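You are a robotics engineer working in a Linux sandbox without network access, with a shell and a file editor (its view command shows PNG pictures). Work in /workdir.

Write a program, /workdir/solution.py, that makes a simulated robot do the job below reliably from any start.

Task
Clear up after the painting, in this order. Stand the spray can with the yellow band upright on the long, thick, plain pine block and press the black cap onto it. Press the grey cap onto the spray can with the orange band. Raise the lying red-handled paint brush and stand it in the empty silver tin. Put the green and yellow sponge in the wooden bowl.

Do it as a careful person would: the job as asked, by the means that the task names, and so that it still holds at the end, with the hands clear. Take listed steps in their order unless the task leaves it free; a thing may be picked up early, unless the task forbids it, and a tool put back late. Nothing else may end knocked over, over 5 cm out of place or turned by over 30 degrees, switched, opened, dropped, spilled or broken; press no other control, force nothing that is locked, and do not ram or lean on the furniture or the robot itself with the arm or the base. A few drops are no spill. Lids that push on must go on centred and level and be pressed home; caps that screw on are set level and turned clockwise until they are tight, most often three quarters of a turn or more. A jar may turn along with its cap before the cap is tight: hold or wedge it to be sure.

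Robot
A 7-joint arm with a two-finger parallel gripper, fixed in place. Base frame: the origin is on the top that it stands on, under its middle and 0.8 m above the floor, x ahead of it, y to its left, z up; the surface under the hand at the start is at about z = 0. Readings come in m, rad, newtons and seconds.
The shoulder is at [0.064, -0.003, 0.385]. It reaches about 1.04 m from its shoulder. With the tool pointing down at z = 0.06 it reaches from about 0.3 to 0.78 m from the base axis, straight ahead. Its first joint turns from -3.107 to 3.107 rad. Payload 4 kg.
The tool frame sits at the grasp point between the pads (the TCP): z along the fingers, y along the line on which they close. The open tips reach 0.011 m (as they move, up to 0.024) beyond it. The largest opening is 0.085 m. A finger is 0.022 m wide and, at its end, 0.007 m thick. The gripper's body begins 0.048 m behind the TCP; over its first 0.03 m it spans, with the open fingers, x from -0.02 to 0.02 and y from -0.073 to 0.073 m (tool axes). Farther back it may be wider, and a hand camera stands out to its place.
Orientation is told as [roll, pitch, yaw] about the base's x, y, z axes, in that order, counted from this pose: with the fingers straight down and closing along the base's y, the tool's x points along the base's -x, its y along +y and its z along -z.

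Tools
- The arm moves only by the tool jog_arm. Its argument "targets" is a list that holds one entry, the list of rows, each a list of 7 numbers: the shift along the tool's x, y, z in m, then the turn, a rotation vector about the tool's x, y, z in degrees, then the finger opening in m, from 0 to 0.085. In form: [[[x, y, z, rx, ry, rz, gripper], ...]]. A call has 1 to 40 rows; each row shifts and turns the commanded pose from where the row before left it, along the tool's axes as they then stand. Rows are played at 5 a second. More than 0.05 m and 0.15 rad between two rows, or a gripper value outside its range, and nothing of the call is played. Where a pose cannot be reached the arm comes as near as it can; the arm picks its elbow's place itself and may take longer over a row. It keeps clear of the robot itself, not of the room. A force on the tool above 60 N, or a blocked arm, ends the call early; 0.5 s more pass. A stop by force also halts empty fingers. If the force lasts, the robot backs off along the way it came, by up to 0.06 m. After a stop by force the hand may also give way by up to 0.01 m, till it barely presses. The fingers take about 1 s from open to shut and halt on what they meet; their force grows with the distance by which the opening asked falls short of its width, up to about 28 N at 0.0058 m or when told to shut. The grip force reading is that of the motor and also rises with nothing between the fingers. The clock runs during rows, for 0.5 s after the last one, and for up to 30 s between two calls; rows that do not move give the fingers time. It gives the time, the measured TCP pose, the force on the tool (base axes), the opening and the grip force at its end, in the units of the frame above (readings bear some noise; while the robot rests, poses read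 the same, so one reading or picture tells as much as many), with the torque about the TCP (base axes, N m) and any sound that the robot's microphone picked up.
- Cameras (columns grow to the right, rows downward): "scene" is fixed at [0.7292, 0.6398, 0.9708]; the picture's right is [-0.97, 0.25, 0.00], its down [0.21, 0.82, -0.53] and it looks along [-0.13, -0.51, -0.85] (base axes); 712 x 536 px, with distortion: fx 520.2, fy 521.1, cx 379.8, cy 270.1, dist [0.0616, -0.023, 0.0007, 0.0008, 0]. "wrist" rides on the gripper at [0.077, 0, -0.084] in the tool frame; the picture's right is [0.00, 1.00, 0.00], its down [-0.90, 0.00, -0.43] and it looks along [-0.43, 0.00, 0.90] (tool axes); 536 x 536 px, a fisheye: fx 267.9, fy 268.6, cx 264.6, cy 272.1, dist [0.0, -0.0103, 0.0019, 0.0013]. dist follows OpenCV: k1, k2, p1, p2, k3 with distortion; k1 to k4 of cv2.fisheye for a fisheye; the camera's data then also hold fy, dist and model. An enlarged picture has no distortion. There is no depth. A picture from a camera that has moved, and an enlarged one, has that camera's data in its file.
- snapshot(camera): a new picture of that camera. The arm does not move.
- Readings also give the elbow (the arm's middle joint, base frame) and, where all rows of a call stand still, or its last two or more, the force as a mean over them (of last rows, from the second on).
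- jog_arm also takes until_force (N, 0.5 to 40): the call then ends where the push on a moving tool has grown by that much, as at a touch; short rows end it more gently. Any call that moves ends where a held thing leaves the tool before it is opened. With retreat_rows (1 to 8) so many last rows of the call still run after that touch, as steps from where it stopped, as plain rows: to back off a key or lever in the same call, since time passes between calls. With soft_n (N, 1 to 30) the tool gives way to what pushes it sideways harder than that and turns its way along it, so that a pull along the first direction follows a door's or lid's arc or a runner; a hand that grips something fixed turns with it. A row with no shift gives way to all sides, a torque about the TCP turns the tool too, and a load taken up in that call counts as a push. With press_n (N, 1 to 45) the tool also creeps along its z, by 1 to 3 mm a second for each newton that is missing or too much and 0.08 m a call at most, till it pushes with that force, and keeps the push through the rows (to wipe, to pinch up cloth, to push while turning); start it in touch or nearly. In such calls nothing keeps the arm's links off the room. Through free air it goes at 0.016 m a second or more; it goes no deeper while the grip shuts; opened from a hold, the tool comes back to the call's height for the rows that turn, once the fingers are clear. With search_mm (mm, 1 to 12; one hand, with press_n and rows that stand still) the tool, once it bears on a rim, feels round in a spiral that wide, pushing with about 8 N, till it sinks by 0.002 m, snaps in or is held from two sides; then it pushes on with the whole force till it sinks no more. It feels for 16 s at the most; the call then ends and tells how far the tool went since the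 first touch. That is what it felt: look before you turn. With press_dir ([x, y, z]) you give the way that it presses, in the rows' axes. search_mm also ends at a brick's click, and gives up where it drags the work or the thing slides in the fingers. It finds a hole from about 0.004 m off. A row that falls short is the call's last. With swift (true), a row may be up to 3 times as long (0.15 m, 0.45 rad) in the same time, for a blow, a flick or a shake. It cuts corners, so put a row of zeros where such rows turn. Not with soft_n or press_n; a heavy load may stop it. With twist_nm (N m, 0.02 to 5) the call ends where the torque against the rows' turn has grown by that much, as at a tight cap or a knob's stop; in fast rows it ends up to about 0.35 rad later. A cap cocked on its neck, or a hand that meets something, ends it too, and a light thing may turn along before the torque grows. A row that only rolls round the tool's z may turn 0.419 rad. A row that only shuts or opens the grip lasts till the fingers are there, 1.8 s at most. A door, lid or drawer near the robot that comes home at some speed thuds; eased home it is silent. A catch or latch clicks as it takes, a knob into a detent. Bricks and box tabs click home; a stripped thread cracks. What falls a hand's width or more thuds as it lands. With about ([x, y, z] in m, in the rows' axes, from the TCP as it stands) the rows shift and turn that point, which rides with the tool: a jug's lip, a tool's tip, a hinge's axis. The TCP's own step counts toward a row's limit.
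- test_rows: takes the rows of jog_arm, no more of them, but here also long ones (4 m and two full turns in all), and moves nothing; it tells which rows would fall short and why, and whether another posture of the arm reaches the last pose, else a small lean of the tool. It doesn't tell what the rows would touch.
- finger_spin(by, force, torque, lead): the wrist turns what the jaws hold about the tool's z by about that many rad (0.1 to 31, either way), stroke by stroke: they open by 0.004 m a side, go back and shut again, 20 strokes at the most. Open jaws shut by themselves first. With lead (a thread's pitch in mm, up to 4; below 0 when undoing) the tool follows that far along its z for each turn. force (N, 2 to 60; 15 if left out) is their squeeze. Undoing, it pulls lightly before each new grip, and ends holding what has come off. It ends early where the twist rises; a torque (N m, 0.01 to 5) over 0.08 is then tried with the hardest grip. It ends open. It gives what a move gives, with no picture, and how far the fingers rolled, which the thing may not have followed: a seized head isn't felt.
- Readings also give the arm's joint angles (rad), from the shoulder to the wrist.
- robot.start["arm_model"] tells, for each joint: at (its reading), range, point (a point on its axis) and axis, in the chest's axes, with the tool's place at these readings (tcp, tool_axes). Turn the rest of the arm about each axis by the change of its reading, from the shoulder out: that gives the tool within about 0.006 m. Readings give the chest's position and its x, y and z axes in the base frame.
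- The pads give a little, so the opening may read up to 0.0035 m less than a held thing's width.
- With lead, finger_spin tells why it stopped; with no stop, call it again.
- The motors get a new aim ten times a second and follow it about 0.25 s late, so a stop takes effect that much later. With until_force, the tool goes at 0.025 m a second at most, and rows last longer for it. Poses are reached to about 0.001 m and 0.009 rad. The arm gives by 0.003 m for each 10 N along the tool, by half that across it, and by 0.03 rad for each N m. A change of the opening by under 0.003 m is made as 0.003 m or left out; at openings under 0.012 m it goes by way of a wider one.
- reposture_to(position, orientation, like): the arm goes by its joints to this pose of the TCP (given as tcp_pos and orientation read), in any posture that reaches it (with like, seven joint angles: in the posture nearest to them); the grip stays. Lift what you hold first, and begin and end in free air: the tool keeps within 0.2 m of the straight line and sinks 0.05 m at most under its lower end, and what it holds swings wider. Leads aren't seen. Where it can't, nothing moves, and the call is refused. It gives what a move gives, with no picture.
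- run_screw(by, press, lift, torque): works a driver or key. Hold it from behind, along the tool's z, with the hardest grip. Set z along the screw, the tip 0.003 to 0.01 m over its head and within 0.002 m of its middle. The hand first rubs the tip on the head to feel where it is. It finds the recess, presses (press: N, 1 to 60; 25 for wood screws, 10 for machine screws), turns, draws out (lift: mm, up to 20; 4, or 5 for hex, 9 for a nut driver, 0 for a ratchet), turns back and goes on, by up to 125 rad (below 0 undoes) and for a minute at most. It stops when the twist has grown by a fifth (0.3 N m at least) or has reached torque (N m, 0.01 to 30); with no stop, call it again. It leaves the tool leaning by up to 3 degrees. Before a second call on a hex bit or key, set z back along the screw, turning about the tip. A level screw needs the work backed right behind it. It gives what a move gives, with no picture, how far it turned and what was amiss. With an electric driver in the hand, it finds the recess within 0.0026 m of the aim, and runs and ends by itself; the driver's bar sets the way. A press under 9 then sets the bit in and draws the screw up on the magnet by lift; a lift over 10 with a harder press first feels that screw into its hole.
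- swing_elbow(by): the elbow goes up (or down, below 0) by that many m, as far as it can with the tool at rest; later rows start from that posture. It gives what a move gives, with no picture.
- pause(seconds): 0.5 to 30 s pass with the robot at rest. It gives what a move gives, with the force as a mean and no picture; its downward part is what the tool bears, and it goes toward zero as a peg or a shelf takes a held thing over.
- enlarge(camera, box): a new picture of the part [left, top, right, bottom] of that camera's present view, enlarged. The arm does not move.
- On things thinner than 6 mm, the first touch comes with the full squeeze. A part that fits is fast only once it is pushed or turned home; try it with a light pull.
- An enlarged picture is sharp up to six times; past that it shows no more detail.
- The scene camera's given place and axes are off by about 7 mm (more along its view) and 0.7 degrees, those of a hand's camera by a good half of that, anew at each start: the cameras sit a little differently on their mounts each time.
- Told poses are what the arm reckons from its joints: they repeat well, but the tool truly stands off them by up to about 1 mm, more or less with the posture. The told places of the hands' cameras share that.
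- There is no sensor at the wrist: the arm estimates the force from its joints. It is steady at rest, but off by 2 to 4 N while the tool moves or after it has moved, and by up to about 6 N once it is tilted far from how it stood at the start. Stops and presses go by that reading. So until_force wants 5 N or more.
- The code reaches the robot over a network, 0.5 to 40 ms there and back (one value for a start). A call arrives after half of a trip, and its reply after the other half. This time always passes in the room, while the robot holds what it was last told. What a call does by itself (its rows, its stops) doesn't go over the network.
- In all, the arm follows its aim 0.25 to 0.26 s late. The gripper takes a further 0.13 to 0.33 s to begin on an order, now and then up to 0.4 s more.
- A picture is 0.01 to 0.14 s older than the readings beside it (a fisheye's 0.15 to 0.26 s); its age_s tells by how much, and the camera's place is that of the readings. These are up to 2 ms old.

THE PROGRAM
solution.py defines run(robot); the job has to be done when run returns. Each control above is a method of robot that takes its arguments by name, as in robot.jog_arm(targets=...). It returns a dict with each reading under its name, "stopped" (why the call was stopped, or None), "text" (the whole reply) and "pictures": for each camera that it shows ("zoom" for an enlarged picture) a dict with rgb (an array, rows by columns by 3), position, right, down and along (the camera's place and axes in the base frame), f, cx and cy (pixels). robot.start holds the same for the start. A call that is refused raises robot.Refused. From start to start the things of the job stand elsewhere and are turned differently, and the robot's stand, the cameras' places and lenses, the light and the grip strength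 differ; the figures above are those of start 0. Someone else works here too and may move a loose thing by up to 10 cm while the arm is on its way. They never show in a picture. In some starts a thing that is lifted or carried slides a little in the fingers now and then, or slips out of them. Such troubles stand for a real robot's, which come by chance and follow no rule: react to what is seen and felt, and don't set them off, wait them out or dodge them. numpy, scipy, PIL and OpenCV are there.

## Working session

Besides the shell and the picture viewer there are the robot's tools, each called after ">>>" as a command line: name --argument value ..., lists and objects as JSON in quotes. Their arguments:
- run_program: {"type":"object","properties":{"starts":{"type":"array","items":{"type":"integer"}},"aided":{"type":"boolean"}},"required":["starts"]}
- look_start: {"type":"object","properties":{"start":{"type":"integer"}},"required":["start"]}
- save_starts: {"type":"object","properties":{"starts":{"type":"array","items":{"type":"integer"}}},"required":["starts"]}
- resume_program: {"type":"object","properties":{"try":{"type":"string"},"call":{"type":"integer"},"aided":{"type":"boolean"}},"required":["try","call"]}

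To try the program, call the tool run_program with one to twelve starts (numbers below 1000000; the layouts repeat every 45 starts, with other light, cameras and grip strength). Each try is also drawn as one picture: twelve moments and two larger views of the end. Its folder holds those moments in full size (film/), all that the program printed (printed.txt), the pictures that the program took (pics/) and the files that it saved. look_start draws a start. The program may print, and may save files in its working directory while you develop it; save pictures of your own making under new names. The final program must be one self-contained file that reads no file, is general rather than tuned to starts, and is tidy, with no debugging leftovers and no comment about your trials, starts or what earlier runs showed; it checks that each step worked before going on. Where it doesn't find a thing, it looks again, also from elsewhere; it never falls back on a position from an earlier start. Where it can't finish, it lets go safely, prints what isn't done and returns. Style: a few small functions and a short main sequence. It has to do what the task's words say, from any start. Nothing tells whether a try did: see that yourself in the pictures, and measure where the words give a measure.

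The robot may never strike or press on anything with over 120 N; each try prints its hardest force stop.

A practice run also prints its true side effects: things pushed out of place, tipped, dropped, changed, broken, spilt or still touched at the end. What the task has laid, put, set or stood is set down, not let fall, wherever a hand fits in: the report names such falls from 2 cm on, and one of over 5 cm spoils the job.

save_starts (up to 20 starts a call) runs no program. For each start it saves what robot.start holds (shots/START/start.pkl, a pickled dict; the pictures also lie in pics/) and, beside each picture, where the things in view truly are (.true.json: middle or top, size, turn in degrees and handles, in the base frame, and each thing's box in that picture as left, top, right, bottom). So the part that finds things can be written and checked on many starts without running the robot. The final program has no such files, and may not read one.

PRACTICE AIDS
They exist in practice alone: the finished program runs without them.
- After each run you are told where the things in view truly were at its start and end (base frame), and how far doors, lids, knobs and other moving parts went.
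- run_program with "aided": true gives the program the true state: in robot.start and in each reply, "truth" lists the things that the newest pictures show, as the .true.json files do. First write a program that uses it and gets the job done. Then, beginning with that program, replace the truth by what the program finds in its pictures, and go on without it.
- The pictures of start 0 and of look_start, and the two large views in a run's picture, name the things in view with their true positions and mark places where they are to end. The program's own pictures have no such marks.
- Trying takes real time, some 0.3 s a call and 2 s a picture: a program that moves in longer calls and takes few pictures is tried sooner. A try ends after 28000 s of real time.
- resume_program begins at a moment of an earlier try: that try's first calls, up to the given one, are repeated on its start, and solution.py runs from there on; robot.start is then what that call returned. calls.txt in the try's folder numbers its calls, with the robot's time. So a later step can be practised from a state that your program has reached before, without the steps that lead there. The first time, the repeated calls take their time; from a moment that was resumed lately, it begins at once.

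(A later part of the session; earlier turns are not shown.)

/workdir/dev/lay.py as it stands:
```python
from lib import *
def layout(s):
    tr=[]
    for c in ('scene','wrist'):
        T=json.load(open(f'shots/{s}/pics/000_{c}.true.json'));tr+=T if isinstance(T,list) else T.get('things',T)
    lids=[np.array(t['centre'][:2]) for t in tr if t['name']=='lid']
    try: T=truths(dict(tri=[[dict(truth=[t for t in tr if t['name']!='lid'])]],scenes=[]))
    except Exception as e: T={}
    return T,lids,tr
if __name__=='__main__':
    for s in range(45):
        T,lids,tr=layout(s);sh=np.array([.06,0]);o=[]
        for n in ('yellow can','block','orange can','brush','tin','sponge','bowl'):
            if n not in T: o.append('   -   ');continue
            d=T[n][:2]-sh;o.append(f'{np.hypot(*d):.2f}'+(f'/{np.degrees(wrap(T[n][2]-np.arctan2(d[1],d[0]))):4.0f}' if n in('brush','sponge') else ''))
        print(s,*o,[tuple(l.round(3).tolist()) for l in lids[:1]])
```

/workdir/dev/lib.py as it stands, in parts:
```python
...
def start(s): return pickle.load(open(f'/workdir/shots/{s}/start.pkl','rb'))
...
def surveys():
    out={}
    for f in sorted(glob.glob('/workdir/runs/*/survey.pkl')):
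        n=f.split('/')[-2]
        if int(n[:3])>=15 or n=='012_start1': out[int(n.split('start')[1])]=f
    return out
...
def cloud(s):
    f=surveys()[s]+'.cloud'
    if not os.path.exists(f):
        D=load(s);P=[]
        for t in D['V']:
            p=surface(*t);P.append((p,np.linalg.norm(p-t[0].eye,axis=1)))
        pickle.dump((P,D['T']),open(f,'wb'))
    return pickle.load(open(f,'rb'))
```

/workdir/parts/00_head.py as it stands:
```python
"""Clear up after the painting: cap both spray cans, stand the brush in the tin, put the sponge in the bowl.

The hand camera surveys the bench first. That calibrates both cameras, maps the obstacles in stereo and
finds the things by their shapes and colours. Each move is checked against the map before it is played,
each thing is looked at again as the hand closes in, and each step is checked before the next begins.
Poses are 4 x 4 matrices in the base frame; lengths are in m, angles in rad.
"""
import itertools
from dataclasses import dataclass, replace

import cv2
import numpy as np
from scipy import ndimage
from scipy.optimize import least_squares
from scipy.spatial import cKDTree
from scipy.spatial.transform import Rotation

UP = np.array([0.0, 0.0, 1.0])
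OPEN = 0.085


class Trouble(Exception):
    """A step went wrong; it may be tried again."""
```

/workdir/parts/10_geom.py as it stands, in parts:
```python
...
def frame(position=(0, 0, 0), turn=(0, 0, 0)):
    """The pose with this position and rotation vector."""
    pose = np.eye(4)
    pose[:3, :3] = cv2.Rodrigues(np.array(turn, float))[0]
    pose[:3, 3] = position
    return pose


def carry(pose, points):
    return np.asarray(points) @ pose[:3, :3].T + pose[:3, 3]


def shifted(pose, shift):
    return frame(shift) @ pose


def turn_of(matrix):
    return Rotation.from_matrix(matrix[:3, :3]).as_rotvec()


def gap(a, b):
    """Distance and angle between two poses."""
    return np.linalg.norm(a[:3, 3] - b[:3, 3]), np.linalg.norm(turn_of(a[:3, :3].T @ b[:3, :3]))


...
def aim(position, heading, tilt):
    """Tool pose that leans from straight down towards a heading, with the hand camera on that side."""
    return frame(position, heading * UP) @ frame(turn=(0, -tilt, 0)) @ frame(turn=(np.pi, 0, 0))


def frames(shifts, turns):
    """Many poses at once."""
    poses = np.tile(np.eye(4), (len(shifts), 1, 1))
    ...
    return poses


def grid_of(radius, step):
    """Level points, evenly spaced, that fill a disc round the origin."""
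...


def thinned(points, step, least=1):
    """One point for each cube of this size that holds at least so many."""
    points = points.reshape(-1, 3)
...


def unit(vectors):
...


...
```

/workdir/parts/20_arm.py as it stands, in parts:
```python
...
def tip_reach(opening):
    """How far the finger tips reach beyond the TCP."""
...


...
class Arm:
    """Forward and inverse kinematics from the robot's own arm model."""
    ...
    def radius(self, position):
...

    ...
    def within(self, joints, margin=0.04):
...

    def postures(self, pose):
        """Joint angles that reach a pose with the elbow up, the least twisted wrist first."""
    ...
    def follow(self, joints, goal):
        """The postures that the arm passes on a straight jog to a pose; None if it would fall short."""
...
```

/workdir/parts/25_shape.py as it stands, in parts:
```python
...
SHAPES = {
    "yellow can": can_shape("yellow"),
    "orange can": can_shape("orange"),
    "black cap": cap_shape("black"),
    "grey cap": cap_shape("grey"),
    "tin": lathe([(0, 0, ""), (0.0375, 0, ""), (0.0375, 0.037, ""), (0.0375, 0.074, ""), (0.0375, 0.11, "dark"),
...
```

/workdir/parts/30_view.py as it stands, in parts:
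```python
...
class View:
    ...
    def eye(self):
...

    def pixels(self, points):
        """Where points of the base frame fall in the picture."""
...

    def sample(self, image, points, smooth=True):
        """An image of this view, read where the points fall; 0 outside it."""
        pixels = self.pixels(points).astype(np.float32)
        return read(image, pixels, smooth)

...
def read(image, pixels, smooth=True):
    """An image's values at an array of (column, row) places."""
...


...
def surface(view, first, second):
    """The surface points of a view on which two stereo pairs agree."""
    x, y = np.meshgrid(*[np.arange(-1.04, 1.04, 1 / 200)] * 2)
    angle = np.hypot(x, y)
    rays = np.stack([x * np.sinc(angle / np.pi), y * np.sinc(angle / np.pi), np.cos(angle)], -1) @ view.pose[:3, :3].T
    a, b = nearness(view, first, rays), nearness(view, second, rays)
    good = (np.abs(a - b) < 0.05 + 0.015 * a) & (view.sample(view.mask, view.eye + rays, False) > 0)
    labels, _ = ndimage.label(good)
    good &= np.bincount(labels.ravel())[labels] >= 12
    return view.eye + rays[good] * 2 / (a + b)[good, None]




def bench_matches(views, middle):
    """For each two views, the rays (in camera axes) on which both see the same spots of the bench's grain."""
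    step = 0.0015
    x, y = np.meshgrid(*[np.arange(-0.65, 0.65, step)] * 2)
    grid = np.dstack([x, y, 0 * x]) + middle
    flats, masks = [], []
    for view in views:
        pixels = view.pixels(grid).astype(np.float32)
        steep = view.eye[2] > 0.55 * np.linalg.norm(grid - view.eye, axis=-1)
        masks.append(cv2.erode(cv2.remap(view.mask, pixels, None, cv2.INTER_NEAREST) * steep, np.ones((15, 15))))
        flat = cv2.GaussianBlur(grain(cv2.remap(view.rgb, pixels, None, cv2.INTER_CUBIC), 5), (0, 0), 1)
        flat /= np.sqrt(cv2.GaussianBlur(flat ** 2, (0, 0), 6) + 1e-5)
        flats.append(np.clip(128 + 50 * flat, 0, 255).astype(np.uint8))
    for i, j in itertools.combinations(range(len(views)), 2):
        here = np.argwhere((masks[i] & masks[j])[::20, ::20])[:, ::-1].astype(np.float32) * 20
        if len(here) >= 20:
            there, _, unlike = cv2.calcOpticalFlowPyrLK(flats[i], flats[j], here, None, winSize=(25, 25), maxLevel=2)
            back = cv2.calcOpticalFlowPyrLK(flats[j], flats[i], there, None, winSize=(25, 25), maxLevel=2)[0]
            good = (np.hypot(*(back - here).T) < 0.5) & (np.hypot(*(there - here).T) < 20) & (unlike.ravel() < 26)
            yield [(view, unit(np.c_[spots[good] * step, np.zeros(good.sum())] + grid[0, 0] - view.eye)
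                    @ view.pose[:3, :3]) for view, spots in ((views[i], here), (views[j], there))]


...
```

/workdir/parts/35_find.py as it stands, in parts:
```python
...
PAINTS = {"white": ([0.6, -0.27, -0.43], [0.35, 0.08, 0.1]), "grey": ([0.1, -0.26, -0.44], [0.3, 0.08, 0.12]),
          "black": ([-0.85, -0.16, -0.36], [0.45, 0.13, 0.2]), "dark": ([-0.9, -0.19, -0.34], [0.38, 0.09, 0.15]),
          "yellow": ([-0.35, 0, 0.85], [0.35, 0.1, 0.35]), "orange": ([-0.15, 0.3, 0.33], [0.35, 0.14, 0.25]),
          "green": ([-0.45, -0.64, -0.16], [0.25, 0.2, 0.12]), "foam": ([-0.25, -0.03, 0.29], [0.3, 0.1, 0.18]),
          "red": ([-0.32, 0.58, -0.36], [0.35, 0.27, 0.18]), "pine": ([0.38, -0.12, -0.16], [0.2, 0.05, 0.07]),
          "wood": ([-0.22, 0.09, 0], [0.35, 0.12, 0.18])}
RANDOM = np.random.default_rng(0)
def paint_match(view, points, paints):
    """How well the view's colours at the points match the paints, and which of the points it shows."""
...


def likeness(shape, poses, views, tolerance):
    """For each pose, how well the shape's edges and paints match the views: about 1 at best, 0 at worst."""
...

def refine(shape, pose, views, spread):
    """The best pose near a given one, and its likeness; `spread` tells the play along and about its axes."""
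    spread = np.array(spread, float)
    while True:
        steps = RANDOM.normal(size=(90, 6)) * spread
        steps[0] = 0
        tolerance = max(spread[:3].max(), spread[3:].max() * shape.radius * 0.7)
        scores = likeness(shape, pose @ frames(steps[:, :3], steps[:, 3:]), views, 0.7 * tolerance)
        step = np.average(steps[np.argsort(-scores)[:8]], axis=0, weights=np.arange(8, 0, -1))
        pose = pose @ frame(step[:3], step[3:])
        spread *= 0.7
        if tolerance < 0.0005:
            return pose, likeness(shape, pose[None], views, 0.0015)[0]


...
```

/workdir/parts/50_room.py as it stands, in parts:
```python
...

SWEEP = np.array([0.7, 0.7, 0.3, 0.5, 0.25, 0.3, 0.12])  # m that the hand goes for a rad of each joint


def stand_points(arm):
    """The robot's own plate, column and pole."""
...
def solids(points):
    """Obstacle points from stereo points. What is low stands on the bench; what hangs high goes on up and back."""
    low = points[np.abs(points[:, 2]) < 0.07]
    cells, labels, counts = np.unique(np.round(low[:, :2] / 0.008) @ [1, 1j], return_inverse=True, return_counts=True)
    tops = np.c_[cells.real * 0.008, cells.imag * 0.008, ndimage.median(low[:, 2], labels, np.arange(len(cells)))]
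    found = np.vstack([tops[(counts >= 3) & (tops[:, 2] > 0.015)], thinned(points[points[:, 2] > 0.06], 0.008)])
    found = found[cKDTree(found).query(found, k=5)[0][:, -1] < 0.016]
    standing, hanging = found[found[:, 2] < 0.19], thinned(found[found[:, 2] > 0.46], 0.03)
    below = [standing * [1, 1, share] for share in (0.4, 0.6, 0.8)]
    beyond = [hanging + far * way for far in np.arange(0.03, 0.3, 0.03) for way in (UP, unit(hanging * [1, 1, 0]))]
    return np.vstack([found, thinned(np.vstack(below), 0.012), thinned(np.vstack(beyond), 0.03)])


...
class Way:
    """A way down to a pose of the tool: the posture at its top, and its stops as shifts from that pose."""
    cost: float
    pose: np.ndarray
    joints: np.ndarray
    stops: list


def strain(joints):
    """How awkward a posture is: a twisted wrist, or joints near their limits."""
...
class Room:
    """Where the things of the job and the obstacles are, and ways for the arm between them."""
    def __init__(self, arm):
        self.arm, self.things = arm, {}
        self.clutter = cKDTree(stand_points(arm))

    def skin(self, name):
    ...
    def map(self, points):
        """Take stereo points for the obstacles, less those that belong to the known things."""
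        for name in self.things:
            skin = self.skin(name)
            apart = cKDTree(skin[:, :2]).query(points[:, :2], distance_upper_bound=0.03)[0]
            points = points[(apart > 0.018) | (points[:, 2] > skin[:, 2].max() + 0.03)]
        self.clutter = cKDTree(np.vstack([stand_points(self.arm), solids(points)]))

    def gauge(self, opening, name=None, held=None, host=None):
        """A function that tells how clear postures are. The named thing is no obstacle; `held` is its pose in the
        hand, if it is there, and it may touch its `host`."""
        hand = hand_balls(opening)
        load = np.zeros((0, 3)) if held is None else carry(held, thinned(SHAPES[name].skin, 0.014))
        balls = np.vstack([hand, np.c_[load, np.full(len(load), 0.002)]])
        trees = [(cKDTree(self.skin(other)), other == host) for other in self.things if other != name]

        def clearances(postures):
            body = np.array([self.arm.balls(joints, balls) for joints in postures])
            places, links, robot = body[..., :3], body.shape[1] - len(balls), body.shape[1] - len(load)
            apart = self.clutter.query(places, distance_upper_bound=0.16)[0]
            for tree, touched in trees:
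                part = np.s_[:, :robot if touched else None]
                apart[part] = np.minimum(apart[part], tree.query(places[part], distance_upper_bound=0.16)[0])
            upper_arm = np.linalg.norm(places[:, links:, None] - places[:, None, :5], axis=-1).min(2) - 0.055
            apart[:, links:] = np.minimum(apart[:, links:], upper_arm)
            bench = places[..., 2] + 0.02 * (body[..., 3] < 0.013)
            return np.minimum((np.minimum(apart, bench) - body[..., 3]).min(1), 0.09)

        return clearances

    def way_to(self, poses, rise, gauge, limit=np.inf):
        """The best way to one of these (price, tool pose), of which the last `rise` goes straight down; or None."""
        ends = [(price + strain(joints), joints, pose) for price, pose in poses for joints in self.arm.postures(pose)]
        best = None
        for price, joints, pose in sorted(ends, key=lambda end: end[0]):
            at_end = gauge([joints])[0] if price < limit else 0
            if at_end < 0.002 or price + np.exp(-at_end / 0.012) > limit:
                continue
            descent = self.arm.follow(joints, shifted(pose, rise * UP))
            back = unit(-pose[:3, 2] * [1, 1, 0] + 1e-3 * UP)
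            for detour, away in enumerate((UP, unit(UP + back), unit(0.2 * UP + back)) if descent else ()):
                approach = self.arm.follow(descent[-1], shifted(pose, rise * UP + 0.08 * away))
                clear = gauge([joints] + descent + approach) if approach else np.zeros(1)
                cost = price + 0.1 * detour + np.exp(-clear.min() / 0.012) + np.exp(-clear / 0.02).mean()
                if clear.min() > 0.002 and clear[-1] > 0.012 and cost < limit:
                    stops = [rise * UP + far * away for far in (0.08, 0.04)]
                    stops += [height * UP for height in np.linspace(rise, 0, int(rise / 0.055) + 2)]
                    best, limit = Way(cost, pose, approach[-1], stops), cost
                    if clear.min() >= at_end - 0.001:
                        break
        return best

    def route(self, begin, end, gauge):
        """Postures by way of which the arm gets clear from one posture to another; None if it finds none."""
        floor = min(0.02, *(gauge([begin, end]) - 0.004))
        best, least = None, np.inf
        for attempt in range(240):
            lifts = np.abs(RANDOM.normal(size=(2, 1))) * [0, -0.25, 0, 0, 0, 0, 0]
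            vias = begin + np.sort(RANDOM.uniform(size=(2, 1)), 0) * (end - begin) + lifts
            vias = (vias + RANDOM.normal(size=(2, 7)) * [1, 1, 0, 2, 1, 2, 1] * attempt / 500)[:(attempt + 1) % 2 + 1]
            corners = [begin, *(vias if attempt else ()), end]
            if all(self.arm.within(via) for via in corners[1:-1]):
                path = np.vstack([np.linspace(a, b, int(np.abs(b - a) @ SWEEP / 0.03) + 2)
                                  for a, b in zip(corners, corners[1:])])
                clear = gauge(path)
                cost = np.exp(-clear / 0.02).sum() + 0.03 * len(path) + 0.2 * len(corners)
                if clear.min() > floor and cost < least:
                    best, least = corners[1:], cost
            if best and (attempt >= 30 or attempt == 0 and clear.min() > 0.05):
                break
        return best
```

View /workdir/view/a.png

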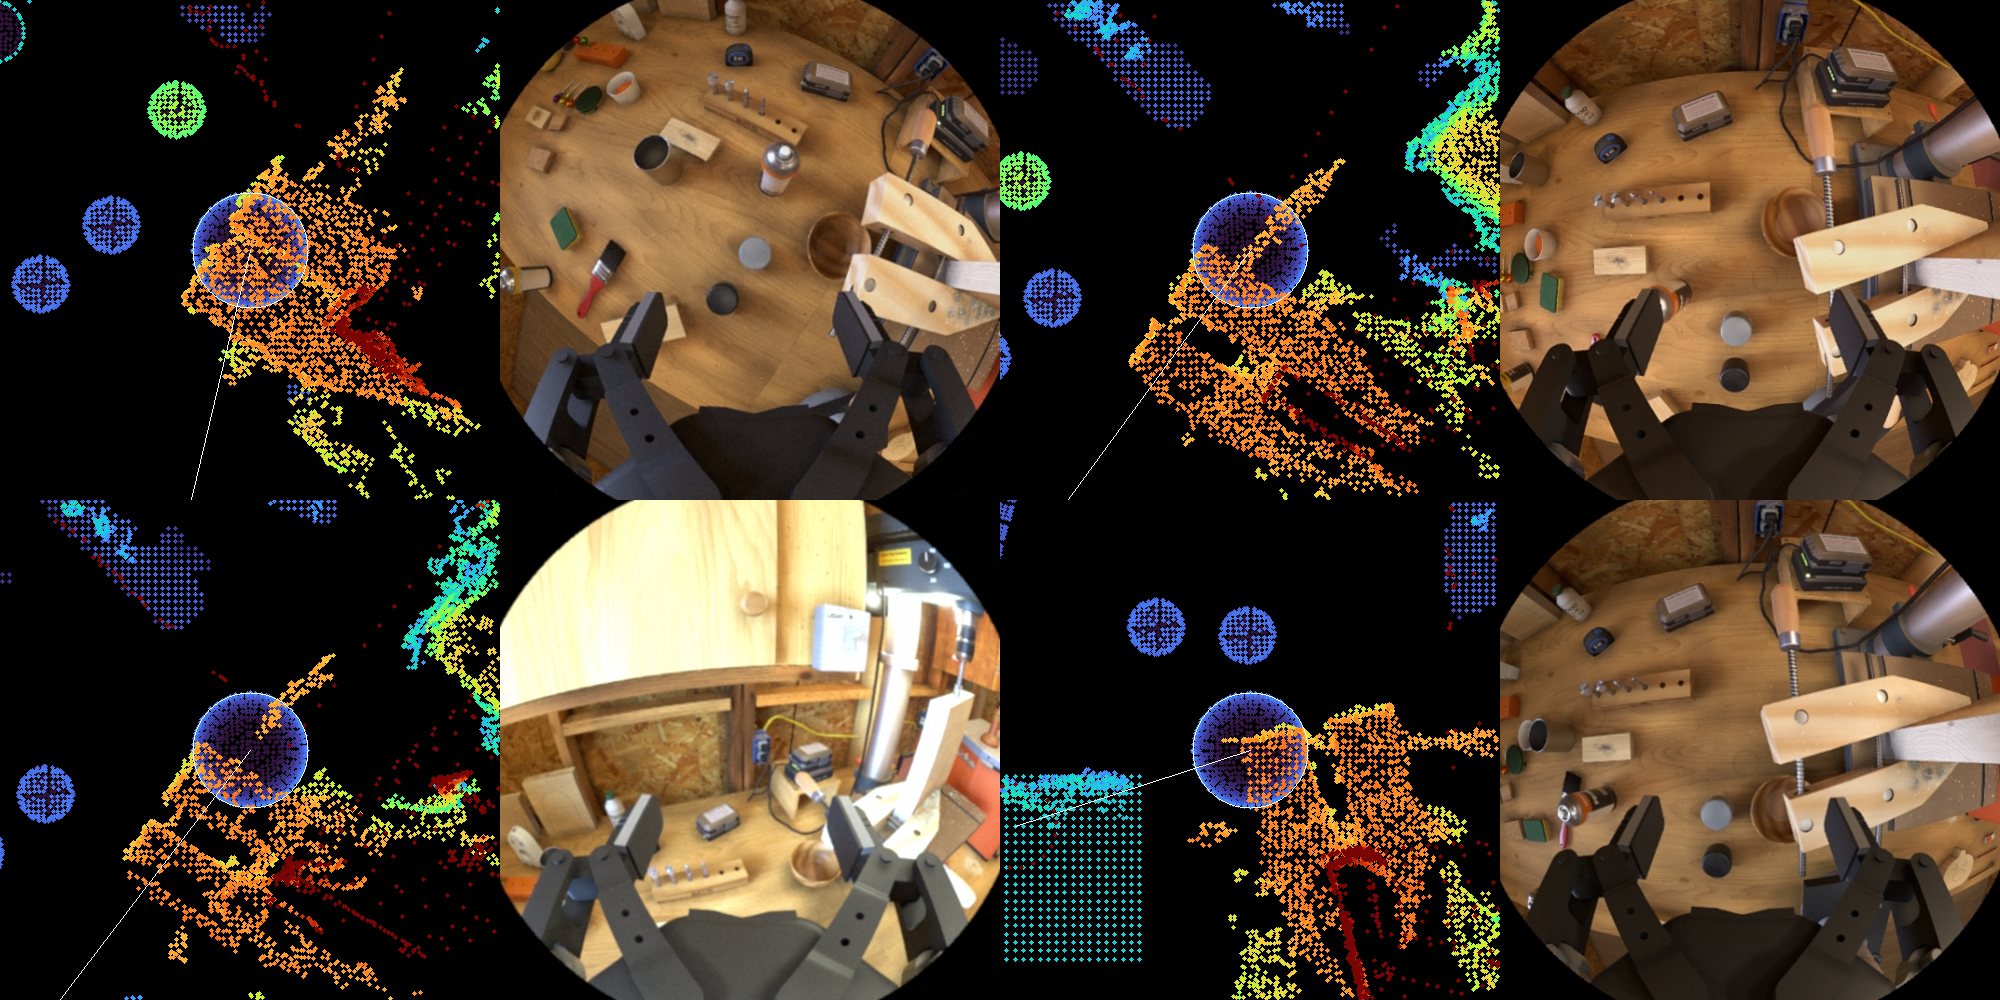

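```bash
cd /workdir && grep -rh -m2 -i "snap" runs/00[4-9]*/printed.txt runs/01[01]*/printed.txt | cut -c1-300 | head -5
python - <<'E'
p='parts/00_head.py';s=open(p).read()
s=s.replace("import itertools\nfrom dataclasses import dataclass, replace","import copy\nimport functools\nimport itertools\nfrom dataclasses import dataclass")
open(p,'w').write(s)

p='parts/30_view.py';s=open(p).read()
s=s.replace('''    def sample(self''','''    def past(self, points):
        """This view, less what a solid with these surface points hides."""
        view = copy.copy(self)
        view.mask, view.fields = self.mask.copy(), {}
        cv2.fillConvexPoly(view.mask, cv2.convexHull(np.clip(self.pixels(points), -5000, 5000).astype(np.int32)), 0)
        view.mask = cv2.erode(view.mask, np.ones((5, 5)))
        return view

    def sample(self''').replace("\n\n\n\n\ndef bench_matches","\n\n\ndef bench_matches")
s=s.replace('''"""The surface points of a view on which two stereo pairs agree."""''','''"""The surface points of a view on which two stereo pairs agree, in its camera's axes."""''')
s=s.replace("    return view.eye + rays[good] * 2 / (a + b)[good, None]","    return rays[good] @ view.pose[:3, :3] * 2 / (a + b)[good, None]")
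open(p,'w').write(s)

p='dev/lib.py';s=open(p).read()
s=s.replace("p=surface(*t);","p=carry(t[0].pose,surface(*t));")
open(p,'w').write(s)

p='parts/35_find.py';s=open(p).read()
a=s.index("def refine(")
s=s[:a]+'''def refine(shape, pose, views, spread, axes=np.eye(4)):
    """The best pose near a given one, and its likeness; `spread` tells the play along and about the given axes."""
    spread = np.array(spread, float)
    while True:
        pivot = frame(carry(pose, shape.height / 2 * UP), turn_of(axes))
        steps = RANDOM.normal(size=(90, 6)) * spread
        steps[0] = 0
        tolerance = max(spread[:3].max(), spread[3:].max() * shape.radius * 0.7)
        trials = pivot @ frames(steps[:, :3], steps[:, 3:]) @ np.linalg.inv(pivot) @ pose
        scores = likeness(shape, trials, views, 0.7 * tolerance)
        step = np.average(steps[np.argsort(-scores)[:8]], axis=0, weights=np.arange(8, 0, -1))
        pose = pivot @ frame(step[:3], step[3:]) @ np.linalg.inv(pivot) @ pose
        spread *= 0.7
        if tolerance < 0.0005:
            return pose, likeness(shape, pose[None], views, 0.0015)[0]


def is_round(shape, pose):
    """Whether the shape, so posed, looks the same from all sides."""
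    return not shape.symmetry and abs(pose[2, 2]) > 0.9


def slide(shape, pose, views):
    """The best pose near a given one, on the same level."""
    return refine(shape, pose, views, [0.005, 0.005, 0, 0, 0, 0 if is_round(shape, pose) else 0.07])


def search(shape, rest, views, spots, count=4):
    """The likeliest few poses of a shape that rests so on one of the spots, with their likeness, best first."""
    yaws = [0.0]
    if not is_round(shape, rest):
        painted = np.flatnonzero((shape.paints != "") & (shape.areas > 0) & (shape.normals @ rest[2, :3] > 0.9))
        tops = carry(rest, shape.faces[painted])
        top = np.argmin(np.linalg.norm(tops[:, :2], axis=1))
        paint = np.array(PAINTS[shape.paints[painted[top]]])
        match, shown = np.stack([paint_match(view, spots + tops[top, 2] * UP, paint) for view in views], 1)
        spots = spots[np.argsort(-(match * shown).sum(0) / (shown.sum(0) + 0.5))[:300]]
        yaws = np.arange(0, 2 * np.pi / max(shape.symmetry, 1), np.pi / 16)
    poses = frames(np.repeat(spots, len(yaws), 0), np.outer(np.tile(yaws, len(spots)), UP)) @ rest
    scores = np.concatenate([likeness(shape, part, views, 0.006) for part in np.array_split(poses, len(poses) // 400 + 1)])
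    found = []
    for _ in range(count):
        best = poses[np.argmax(scores)]
        scores[np.linalg.norm(poses[:, :3, 3] - best[:3, 3], axis=1) < 0.025] = -1
        found.append(slide(shape, best, views))
    return sorted(found, key=lambda item: -item[1])
'''
open(p,'w').write(s)

p='parts/50_room.py';s=open(p).read()
s=s.replace('''    """Obstacle points from stereo points. What is low stands on the bench; what hangs high goes on up and back."""''','''    """Obstacle points from stereo points. What is low stands on the bench, what juts out over that is some
    centimetres thick, and what hangs high goes on up and back."""''')
s=s.replace('''    below = [standing * [1, 1, share] for share in (0.4, 0.6, 0.8)]
''','''    below = [standing * [1, 1, share] for share in (0.4, 0.6, 0.8)]
    below += [found[found[:, 2] > 0.205 + depth] - depth * UP for depth in (0.02, 0.045)]
''')
s=s.replace('''    """A way down to a pose of the tool: the posture at its top, and its stops as shifts from that pose."""
    cost: float
    pose: np.ndarray
    joints: np.ndarray
    stops: list''','''    """A way down to a pose of the tool: the postures at its top and end, and its stops as shifts from that pose."""
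    cost: float
    pose: np.ndarray
    top: np.ndarray
    end: np.ndarray
    stops: list''')
s=s.replace('''        self.arm, self.things = arm, {}
        self.clutter = cKDTree(stand_points(arm))''','''        self.arm, self.things, self.blocked = arm, {}, []
        self.clutter, self.bench = cKDTree(stand_points(arm)), None''')
s=s.replace('''solids(points)]))
''','''solids(points)]))
        self.bench = cKDTree(thinned(points[np.abs(points[:, 2]) < 0.008], 0.01, 2))
''')
s=s.replace("hand, if it is there, and it may touch its `host`.","hand, if it is there, and where `landing` is set it may touch its `host`.")
s=s.replace("def clearances(postures):","def clearances(postures, landing=False):").replace("for tree, touched in trees:\n                part = np.s_[:, :robot if touched else None]","for tree, is_host in trees:\n                part = np.s_[:, :robot if is_host and landing else None]")
a=s.index("    def way_to(");b=s.index("    def route(")
s=s[:a]+'''    def way_to(self, poses, rises, gauge, limit=np.inf):
        """The best way to one of these (price, tool pose) that ends with one of these straight drops; or None."""
        poses = [(price + sum(gap(pose, other) < (0.02, 0) and gap(pose, other)[1] < 0.2 for other in self.blocked), pose)
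                 for price, pose in poses]
        ends = [(price + strain(joints), joints, pose) for price, pose in poses for joints in self.arm.postures(pose)]
        best = None
        for price, joints, pose in sorted(ends, key=lambda end: end[0]):
            at_end = gauge([joints], True)[0] if price < limit else 0
            for rise, lean in itertools.product(rises, (0, 1, 4)):
                detour = 0.05 * lean + 3 * (rises[0] - rise)
                if at_end < 0.002 or price + detour + np.exp(-at_end / 0.012) > limit - 0.1:
                    continue
                away = unit(UP - lean * unit(pose[:3, 2] * [1, 1, 0] - 1e-3 * UP)) * (0.08 + 0.015 * lean)
                way = self.way_along(pose, joints, rise, away, gauge)
                if way and way.cost + price + detour < limit:
                    best, limit = way, way.cost + price + detour
                    best.cost = limit
        return best

    def way_along(self, pose, joints, rise, away, gauge):
        """The way to a pose from `away` off the spot that is `rise` above it; None if it isn't clear."""
        descent = self.arm.follow(joints, shifted(pose, rise * UP))
        low = descent and gauge([joints] + descent, True).min()
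        approach = low and low > 0.002 and self.arm.follow(descent[-1], shifted(pose, rise * UP + away))
        clear = gauge(approach) if approach else np.zeros(1)
        if clear.min() < 0.002 or clear[-1] < 0.012:
            return None
        stops = [rise * UP + share * away for share in (1, 0.5)]
        stops += [height * UP for height in np.linspace(rise, 0, int(rise / 0.065) + 2)]
        cost = np.exp(-min(low, clear.min()) / 0.012) + np.exp(-clear / 0.02).mean()
        return Way(cost, pose, approach[-1], joints, stops)

'''+s[b:]
s=s.replace("sum(gap(pose, other) < (0.02, 0) and gap(pose, other)[1] < 0.2 for other in self.blocked)","sum(np.dot(gap(pose, other), (10, 1)) < 0.4 for other in self.blocked)")
open(p,'w').write(s)
E
cat > parts/60_plan.py <<'E'


# ---------------------------------------------------------------- grips, seats and plans

# The straight drops with which the hand may come down to take each kind of thing, and to put it.
RISES = {"can": ([0.1], [0.03]), "cap": ([0.06], [0.05]), "brush": ([0.04], [0.12]), "sponge": ([0.05], [0.055, 0.035, 0.02])}
RAKE = 0.04  # the opening with which the finger tips draw a soft thing over the bench


@dataclass
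class Grip:
    """A way to hold a thing: its price, the tool's pose in the thing's frame, the thing's width there, and the
    openings that take it, hold it and let it go."""
    price: float
    pose: np.ndarray
    width: float
    taking: float = OPEN
    holding: float = 0.0
    leaving: float = OPEN


def kind(name):
    return name.split()[-1]


def spins(count):
    return [frame(turn=angle * UP) for angle in np.arange(count) * 2 * np.pi / count]


def low_grip(x, tilt, opening, spare):
    """Tool pose over x whose finger tips, at this opening, are `spare` above the ground."""
    reach = tip_reach(opening)
    height = reach * np.cos(tilt) + 0.011 * abs(np.sin(tilt)) + spare
    return aim((x - (reach - 0.012) * np.sin(tilt), 0, height), 0, tilt)


def grips_for(name):
    if kind(name) == "can":
        return [Grip(abs(tilt - 1.2), aim((-0.005, 0, 0.105), 0, tilt), 0.066) for tilt in (1.2, 1.05, 1.4)]
    if kind(name) == "cap":
        return [Grip(5 * tilt, aim((0, 0, 0.029 + 0.02 * tilt), 0, tilt), 0.066) for tilt in (0, 0.1, 0.25, 0.45)]
    if name == "brush":
        return [Grip(0.6 * abs(tilt - 0.1), low_grip(-0.035, tilt, 0.023, 0.002) @ roll, 0.024, 0.055, 0, 0.07)
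                for tilt in (0, 0.2, 0.4, -0.2, 0.6, -0.45, 0.8, -0.7) for roll in spins(2)]
    return [Grip(0.3 * tilt, low_grip(-0.018 * tilt, tilt, 0.045, 0.005) @ roll, 0.046, 0.08, 0.045, 0.068)
            for tilt in (0.5, 0.25, 0, 0.75, 1.0) for roll in spins(2)]


def seats_for(name):
    """The poses, each with a price, that a thing may end in, in the frame of what takes it."""
    if kind(name) == "can":
        seats = [(20 * abs(x), (x, 0, 0.038), np.eye(4)) for x in (0, 0.03, -0.03)]
    elif kind(name) == "cap":
        seats = [(0, (0, 0, 0.147), np.eye(4))]
    elif name == "brush":
        seats = [(0, (0, 0, 0.113), frame((-0.0085, 0, 0), (0, np.pi / 2, 0)))]
    else:
        seats = [(abs(tilt), (0, 0, 0.018 + 0.03 * abs(tilt)), frame(turn=(0, tilt, 0))) for tilt in (0, -0.25, 0.25, -0.5)]
    return [(price, frame(place) @ spin @ lean) for price, place, lean in seats for spin in spins(24)]


def free_places(room, name):
    """Poses, each with a price, on bare stretches of the bench in easy reach, pointing away from the robot."""
    arm, shape = room.arm, SHAPES[name]
    others = np.vstack([room.clutter.data] + [room.skin(other) for other in room.things if other != name])
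    others = cKDTree(others[others[:, 2] < 0.3, :2])
    places = []
    for spot, turn in itertools.product(grid_of(0.8, 0.04), (0, 0.6, -0.6)):
        if 0.42 < arm.radius(spot) < 0.66:
            pose = frame(spot, (arm.heading(spot) + turn) * UP)
            outline = carry(pose, thinned(shape.skin * [1, 1, 0], 0.03))
            margin = others.query(outline[:, :2])[0].min()
            if margin > 0.02 and room.bench.query(spot + 1.3 * (outline - spot))[0].max() < 0.03:
                places.append((0.2 * abs(turn) + np.exp(-margin / 0.05), pose))
    best = sorted(places, key=lambda place: place[0])[:3 if is_round(shape, np.eye(4)) else 30]
    return [(price, pose @ spin) for price, pose in best for spin in spins(shape.symmetry or 12)]


def goals_for(room, name, host):
    """Where a thing may go: onto its host or, with none, onto the bench."""
    return [(price, room.things[host] @ seat) for price, seat in seats_for(name)] if host else free_places(room, name)


def way_to_put(room, name, held, opening, host, goals):
    poses = [(price, goal @ np.linalg.inv(held)) for price, goal in goals]
    return room.way_to(poses, RISES[kind(name)][1 if host else 0], room.gauge(opening, name, held, host))


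def grip_chooser(room, name, host):
    """A function that finds, for a pose of a thing, the grip and the way to take it that serve best to put it."""
    grips, goals = grips_for(name), goals_for(room, name, host)

    @functools.cache
    def cost_to_put(index):
        way = way_to_put(room, name, np.linalg.inv(grips[index].pose), grips[index].leaving, host, goals)
        return way.cost if way else np.inf

    def choose(pose, limit):
        best = None
        for index, grip in enumerate(grips):
            poses = [(grip.price, pose @ spin @ grip.pose) for spin in spins(SHAPES[name].symmetry or 24)]
            way = room.way_to(poses, RISES[kind(name)][0], room.gauge(grip.taking, name), limit - 0.3)
            if way and way.cost + cost_to_put(index) < limit:
                best, limit = (grip, way), way.cost + cost_to_put(index)
        return best

    return choose


def plan_draw(room, name, choose, limit):
    """The way onto a soft thing and the shift that draws it to where it can be taken; None if there is none."""
    arm, pose = room.arm, room.things[name]
    top, heading = room.skin(name).mean(0) * [1, 1, 0] + SHAPES[name].height * UP, arm.heading(pose[:3, 3])
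    presses = [(0.3 * tilt, frame(top, (heading + turn) * UP) @ low_grip(0, tilt, RAKE, -0.006))
               for tilt in (0.3, 0.5, 0.7, 0.9, 1.1) for turn in (0, 0.3, -0.3, 0.6, -0.6)]
    gauge = room.gauge(RAKE, name)
    while way := room.way_to(presses, [0.03], gauge):
        drawing = room.gauge(RAKE, name, np.linalg.inv(way.pose) @ pose)
        for shift in sorted(grid_of(0.33, 0.04), key=np.linalg.norm)[1:]:
            nearer = arm.radius(top + shift) < arm.radius(top) - 0.5 * np.linalg.norm(shift)
            path = nearer and arm.follow(way.end, shifted(way.pose, shift))
            lift = path and drawing(path).min() > 0.005 and arm.follow(path[-1], shifted(way.pose, shift + 0.1 * UP))
            if lift and gauge(lift).min() > 0.01 and choose(shifted(pose, shift), limit):
                return way, shift * (1 + 0.01 / np.linalg.norm(shift))
        presses = [press for press in presses if press[1] is not way.pose]
    return None
E
cat > dev/plan0.py <<'E'
from lay import *
from multiprocessing import Pool
cv2.setNumThreads(1)
JOBS=[('yellow can','block'),('black cap','yellow can'),('grey cap','orange can'),('brush','tin'),('sponge','bowl')]
def room_of(s,real):
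    arm=Arm(start(s));R=Room(arm)
    if real: P,T=cloud(s)
    else: T=layout(s)[0];R.bench=cKDTree(grid_of(1,.02))
    for n,p in T.items(): R.things[n]=frame((p[0],p[1],0),(0,0,p[2] if SHAPES[n].symmetry else 0))
    if real: R.map(np.vstack([p[(r<0.68)|((r<0.9)&(p[:,2]>0.07))] for p,r in P]))
    return R
def one(a):
    s,real=a;R=room_of(s,real);out=[]
    for n,h in JOBS:
        if h not in R.things or n not in R.things: continue
        t=time.time();o=''
        for k in range(3):
            ch=grip_chooser(R,n,h);B=ch(R.things[n],3.5);hh=h
            if not B and n=='sponge':
                d=plan_draw(R,n,ch,3.5)
                if d: R.things[n]=shifted(R.things[n],d[1]);o+=f'draw{np.linalg.norm(d[1]):.2f} ';continue
            if not B: B=grip_chooser(R,n,None)(R.things[n],3.5);hh=None;o+='stage '
            if not B: o+='NONE';break
            g,a=B;gi=[i for i,x in enumerate(grips_for(n)) if np.allclose(x.pose,g.pose)][0];held=np.linalg.inv(g.pose)
            b=way_to_put(R,n,held,g.leaving,hh,goals_for(R,n,hh))
            o+=f'g{gi:<2} {a.cost:.1f}+{b.cost:.1f} '
            if real:
                r=R.route(a.top,b.top,R.gauge(g.width,n,held));o+=f'r{len(r) if r else "X"} '
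            R.things[n]=b.pose@held
            if hh: break
        out.append(o+f'{time.time()-t:2.0f}s')
    return s,out
if __name__=='__main__':
    real=sys.argv[1]=='real';S=[int(x) for x in sys.argv[2:]] or (list(surveys()) if real else range(45))
    for s,out in Pool(2).imap(one,[(s,real) for s in S]): print(f'{s:2}',' | '.join(out),flush=True)
E
time python dev/plan0.py real; python dev/plan0.py true 5 16 24 42 32 28 11 25
```

```text
== snap {'stopped': None, 'text': '..', 'taken': '', 'truth': '..', 'pictures': ['wrist']}
    {'stopped': None, 'tcp_pos': [0.4302, 0.3997, 0.2144], 'ft_force': [-1.9, -4.0, 19.7], 'mean force': [-1.78, -3.53, 18.34], 'wrist_torque': [-0.05, 0.32, 0.01], 'opening': 0.0648, 'grasp_force': 27.5, 'heard': 'snap'}
    {'stopped': None, 'tcp_pos': [0.4332, 0.3999, 0.2146], 'ft_force': [-2.6, -2.3, 17.5], 'mean force': [-2.53, -2.08, 16.68], 'wrist_torque': [-0.29, 0.13, -0.2], 'opening': 0.0648, 'grasp_force': 27.2, 'heard': 'snap'}
    r=grip(robot,0); snap(); T('paint'); zoom(robot,h,0.05)
 1 g0  0.1+0.3 r1  1s | g1  1.1+0.3 r1  0s | g0  1.1+0.3 r2  1s | g1  0.4+0.5 r2  3s | g0  0.5+0.7 r2  6s
 2 g0  0.1+0.4 r1  3s | g1  1.1+0.3 r1  0s | g0  0.3+0.3 r2  1s | g1  0.4+0.5 r1  3s | draw0.05 g3  0.4+1.9 r1 10s
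 0 g0  0.1+0.3 r1  2s | g0  0.4+0.3 r3  1s | g0  0.2+0.3 r2  1s | g3  0.4+0.6 r1  4s | g1  0.5+0.9 r1  4s
10 g0  0.1+0.3 r1  1s | g0  0.1+0.3 r2  1s | g1  0.6+0.4 r1  2s | g1  0.4+0.3 r2  1s | g3  1.0+1.8 r2  4s
13 g0  0.1+0.4 r1  0s | g1  1.1+0.3 r1  0s | g0  0.2+0.3 r2  1s | g1  0.5+0.5 r2  3s | g3  0.4+1.8 r1  8s
18 g0  0.1+0.4 r2  2s | g1  1.3+0.3 r2  1s | g0  0.2+0.3 r1  0s | g7  0.4+0.4 r2  2s | g1  0.4+1.1 r2  6s
22 g0  0.1+0.3 r1  3s | g0  0.3+0.3 r1  0s | g0  0.1+0.3 r1  0s | g1  0.3+0.4 r2  3s | g1  0.5+1.1 r3  4s
41 g0  0.3+0.4 r1  2s | g1  1.3+0.3 r2  1s | g1  0.9+0.5 r3  4s | g1  0.3+0.3 r2  2s | g0  0.6+1.3 rX 21s
44 g0  0.1+0.6 r3  2s | g1  1.1+0.4 r1  0s | g0  0.2+0.3 r1  0s | g1  0.3+0.3 r2  2s | g1  0.5+1.0 r1  7s
 5 g0  0.1+0.4  0s | g3  1.2+0.3  0s | draw0.14 g0  0.9+0.7  1s
16 g0  0.1+0.3  0s | g2  0.3+0.5  0s | draw0.18 g1  0.7+0.6  2s
24 g0  0.1+0.1  0s | g0  0.3+0.5  0s | draw0.17 g3  0.5+0.5  1s
42 g0  0.1+0.2  0s | g7  0.9+0.3  0s | draw0.23 g5  0.2+0.5  2s
32 g0  0.1+0.3  0s | stage g10 0.7+0.5 g4  0.4+0.6  1s | g6  0.4+0.7  0s
28 g0  0.1+0.2  0s | g2  0.5+0.5  0s | draw0.10 g3  0.8+0.5  1s
11 g0  0.1+0.4  0s | g1  0.4+0.3  0s | draw0.05 g6  0.9+0.7  1s
25 g0  0.2+0.4  0s | g1  0.4+0.3  0s | draw0.09 g1  0.5+0.6  1s
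real	1m9.429s
user	2m8.157s
sys	0m0.375s
```

```bash
cd /workdir && cat > dev/plan4.py <<'E'
from plan0 import *
R=room_of(41,True);n='sponge';h='bowl';print({k:v[:2,3] for k,v in R.things.items()})
R.things['yellow can']=R.things['block']@frame((0,0,.038));R.things['grey cap']=R.things['orange can']@frame((0,0,.147));R.things['black cap']=R.things['yellow can']@frame((0,0,.147));del R.things['brush']
g,a=grip_chooser(R,n,h)(R.things[n],3.5);held=np.linalg.inv(g.pose);b=way_to_put(R,n,held,g.leaving,h,goals_for(R,n,h))
print(a.top,b.top,b.stops,b.pose);G=R.gauge(g.width,n,held);print(G([a.top,b.top]),G(np.linspace(a.top,b.top,30)))
t=time.time();print(R.route(a.top,b.top,G),time.time()-t)
E
python dev/plan4.py
```

```text
{'yellow can': array([0.708, 0.415]), 'block': array([0.383, 0.199]), 'orange can': array([ 0.569, -0.084]), 'brush': array([0.659, 0.232]), 'tin': array([0.973, 0.103]), 'sponge': array([0.607, 0.487]), 'bowl': array([ 0.494, -0.243]), 'black cap': array([0.297, 0.057]), 'grey cap': array([ 0.368, -0.028])}
[ 0.518  0.904  0.013  1.475 -0.766  0.508  1.383] [-0.161  0.706 -0.186  1.891 -2.196 -0.799  0.826] [array([0.   , 0.067, 0.122]), array([0.   , 0.034, 0.089]), array([0.   , 0.   , 0.055]), array([0., 0., 0.])] [[-0.    -1.    -0.     0.494]
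 [-0.878  0.    -0.479 -0.23 ]
 [ 0.479  0.    -0.878  0.047]
 [ 0.     0.     0.     1.   ]]
[0.049 0.019] [ 0.049  0.047  0.039  0.043  0.049  0.049  0.049  0.049  0.049  0.049  0.049  0.05   0.05   0.05   0.05   0.05   0.05   0.05   0.05   0.04   0.034  0.012 -0.01  -0.015 -0.015 -0.012 -0.008 -0.011
  0.     0.019]
None 10.791710376739502
```

```bash
cd /workdir && python - <<'E'
p='parts/50_room.py';s=open(p).read()
a=s.index("    def route(")
s=s[:a]+'''    def route(self, begin, end, gauge):
        """Postures by way of which the arm gets clear from one posture to another; None if it finds none."""
        at_ends = gauge([begin, end]) - 0.004

        def is_free(a, b, margin):
            path = np.linspace(a, b, int(np.abs(b - a) @ SWEEP / 0.025) + 2)
            needed = np.minimum((at_ends + 0.08 * np.abs(path[:, None] - [begin, end]) @ SWEEP).min(1), margin)
            return all(np.all(gauge(path[::every]) > needed[::every]) for every in (7, 1))

        for margin, tries in ((0.04, 150), (0.025, 300), (0.012, 900)):
            corners = self.connect(begin, end, functools.partial(is_free, margin=margin), tries)
            if corners:
                return corners[1:]
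        return None

    def connect(self, begin, end, is_free, tries):
        """Grow chains of free moves from both postures until two meet, and drop the corners that aren't needed."""
        if is_free(begin, end):
            return [begin, end]
        trees = [[begin]], [[end]]
        for side in np.arange(tries) % 2:
            chain = trees[side][int(len(trees[side]) * RANDOM.uniform() ** 2)]
            other = trees[1 - side][RANDOM.integers(len(trees[1 - side]))]
            via = chain[-1] + RANDOM.uniform(0, 0.4) * (other[-1] - chain[-1]) + RANDOM.normal(LIFT, WANDER)
            if self.arm.within(via) and is_free(chain[-1], via):
                trees[side].append(chain + [via])
                if is_free(via, other[-1]):
                    corners = (chain + [via] + other[::-1])[::-1 if side else 1]
                    for k in range(len(corners) - 2, 0, -1):
                        if is_free(corners[k - 1], corners[k + 1]):
                            del corners[k]
                    return corners
        return None
'''
s=s.replace("for a rad of each joint\n","for a rad of each joint\nLIFT, WANDER = [0, -0.12, 0, 0, 0, 0, 0], [0.12, 0.15, 0.05, 0.22, 0.2, 0.25, 0.2]  # a random step of the joints\n")
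open(p,'w').write(s)
E
python dev/plan4.py | tail -3; time python dev/plan0.py real
```

```text
[0.049 0.019] [ 0.049  0.047  0.039  0.043  0.049  0.049  0.049  0.049  0.049  0.049  0.049  0.05   0.05   0.05   0.05   0.05   0.05   0.05   0.05   0.04   0.034  0.012 -0.01  -0.015 -0.015 -0.012 -0.008 -0.011
  0.     0.019]
[array([ 0.331,  0.583, -0.067,  1.883, -1.322,  0.008,  0.884]), array([ 0.138,  0.462, -0.151,  1.939, -2.093, -1.144,  0.741]), array([-0.161,  0.706, -0.186,  1.891, -2.196, -0.799,  0.826])] 1.919809103012085
 1 g0  0.1+0.3 r1  0s | g1  1.1+0.3 r1  0s | g0  1.1+0.3 r2  0s | g1  0.4+0.5 r2  2s | g0  0.5+0.7 r1  4s
 2 g0  0.1+0.4 r1  0s | g1  1.1+0.3 r1  0s | g0  0.3+0.3 r2  0s | g1  0.4+0.5 r1  1s | draw0.05 g3  0.4+1.9 r1  9s
 0 g0  0.1+0.3 r1  0s | g0  0.4+0.3 r2  0s | g0  0.2+0.3 r2  0s | g3  0.4+0.6 r1  2s | g1  0.5+0.9 r1  3s
10 g0  0.1+0.3 r1  0s | g0  0.1+0.3 r1  0s | g1  0.6+0.4 r1  2s | g1  0.4+0.3 r2  0s | g3  1.0+1.8 r2  3s
13 g0  0.1+0.4 r1  0s | g1  1.1+0.3 r1  0s | g0  0.2+0.3 r1  0s | g1  0.5+0.5 r2  2s | g3  0.4+1.8 r1  6s
18 g0  0.1+0.4 r2  1s | g1  1.3+0.3 r2  0s | g0  0.2+0.3 r1  0s | g7  0.4+0.4 r2  0s | g1  0.4+1.1 r3  4s
22 g0  0.1+0.3 r1  0s | g0  0.3+0.3 r1  0s | g0  0.1+0.3 r1  0s | g1  0.3+0.4 r2  0s | g1  0.5+1.1 r3  2s
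41 g0  0.3+0.4 r1  0s | g1  1.3+0.3 r2  0s | g1  0.9+0.5 r3  1s | g1  0.3+0.3 r2  0s | g0  0.6+1.3 r4 11s
44 g0  0.1+0.6 r2  1s | g1  1.1+0.4 r1  0s | g0  0.2+0.3 r1  0s | g1  0.3+0.3 r2  0s | g1  0.5+1.0 r1  6s
real	0m36.246s
user	1m8.870s
sys	0m0.321s
```

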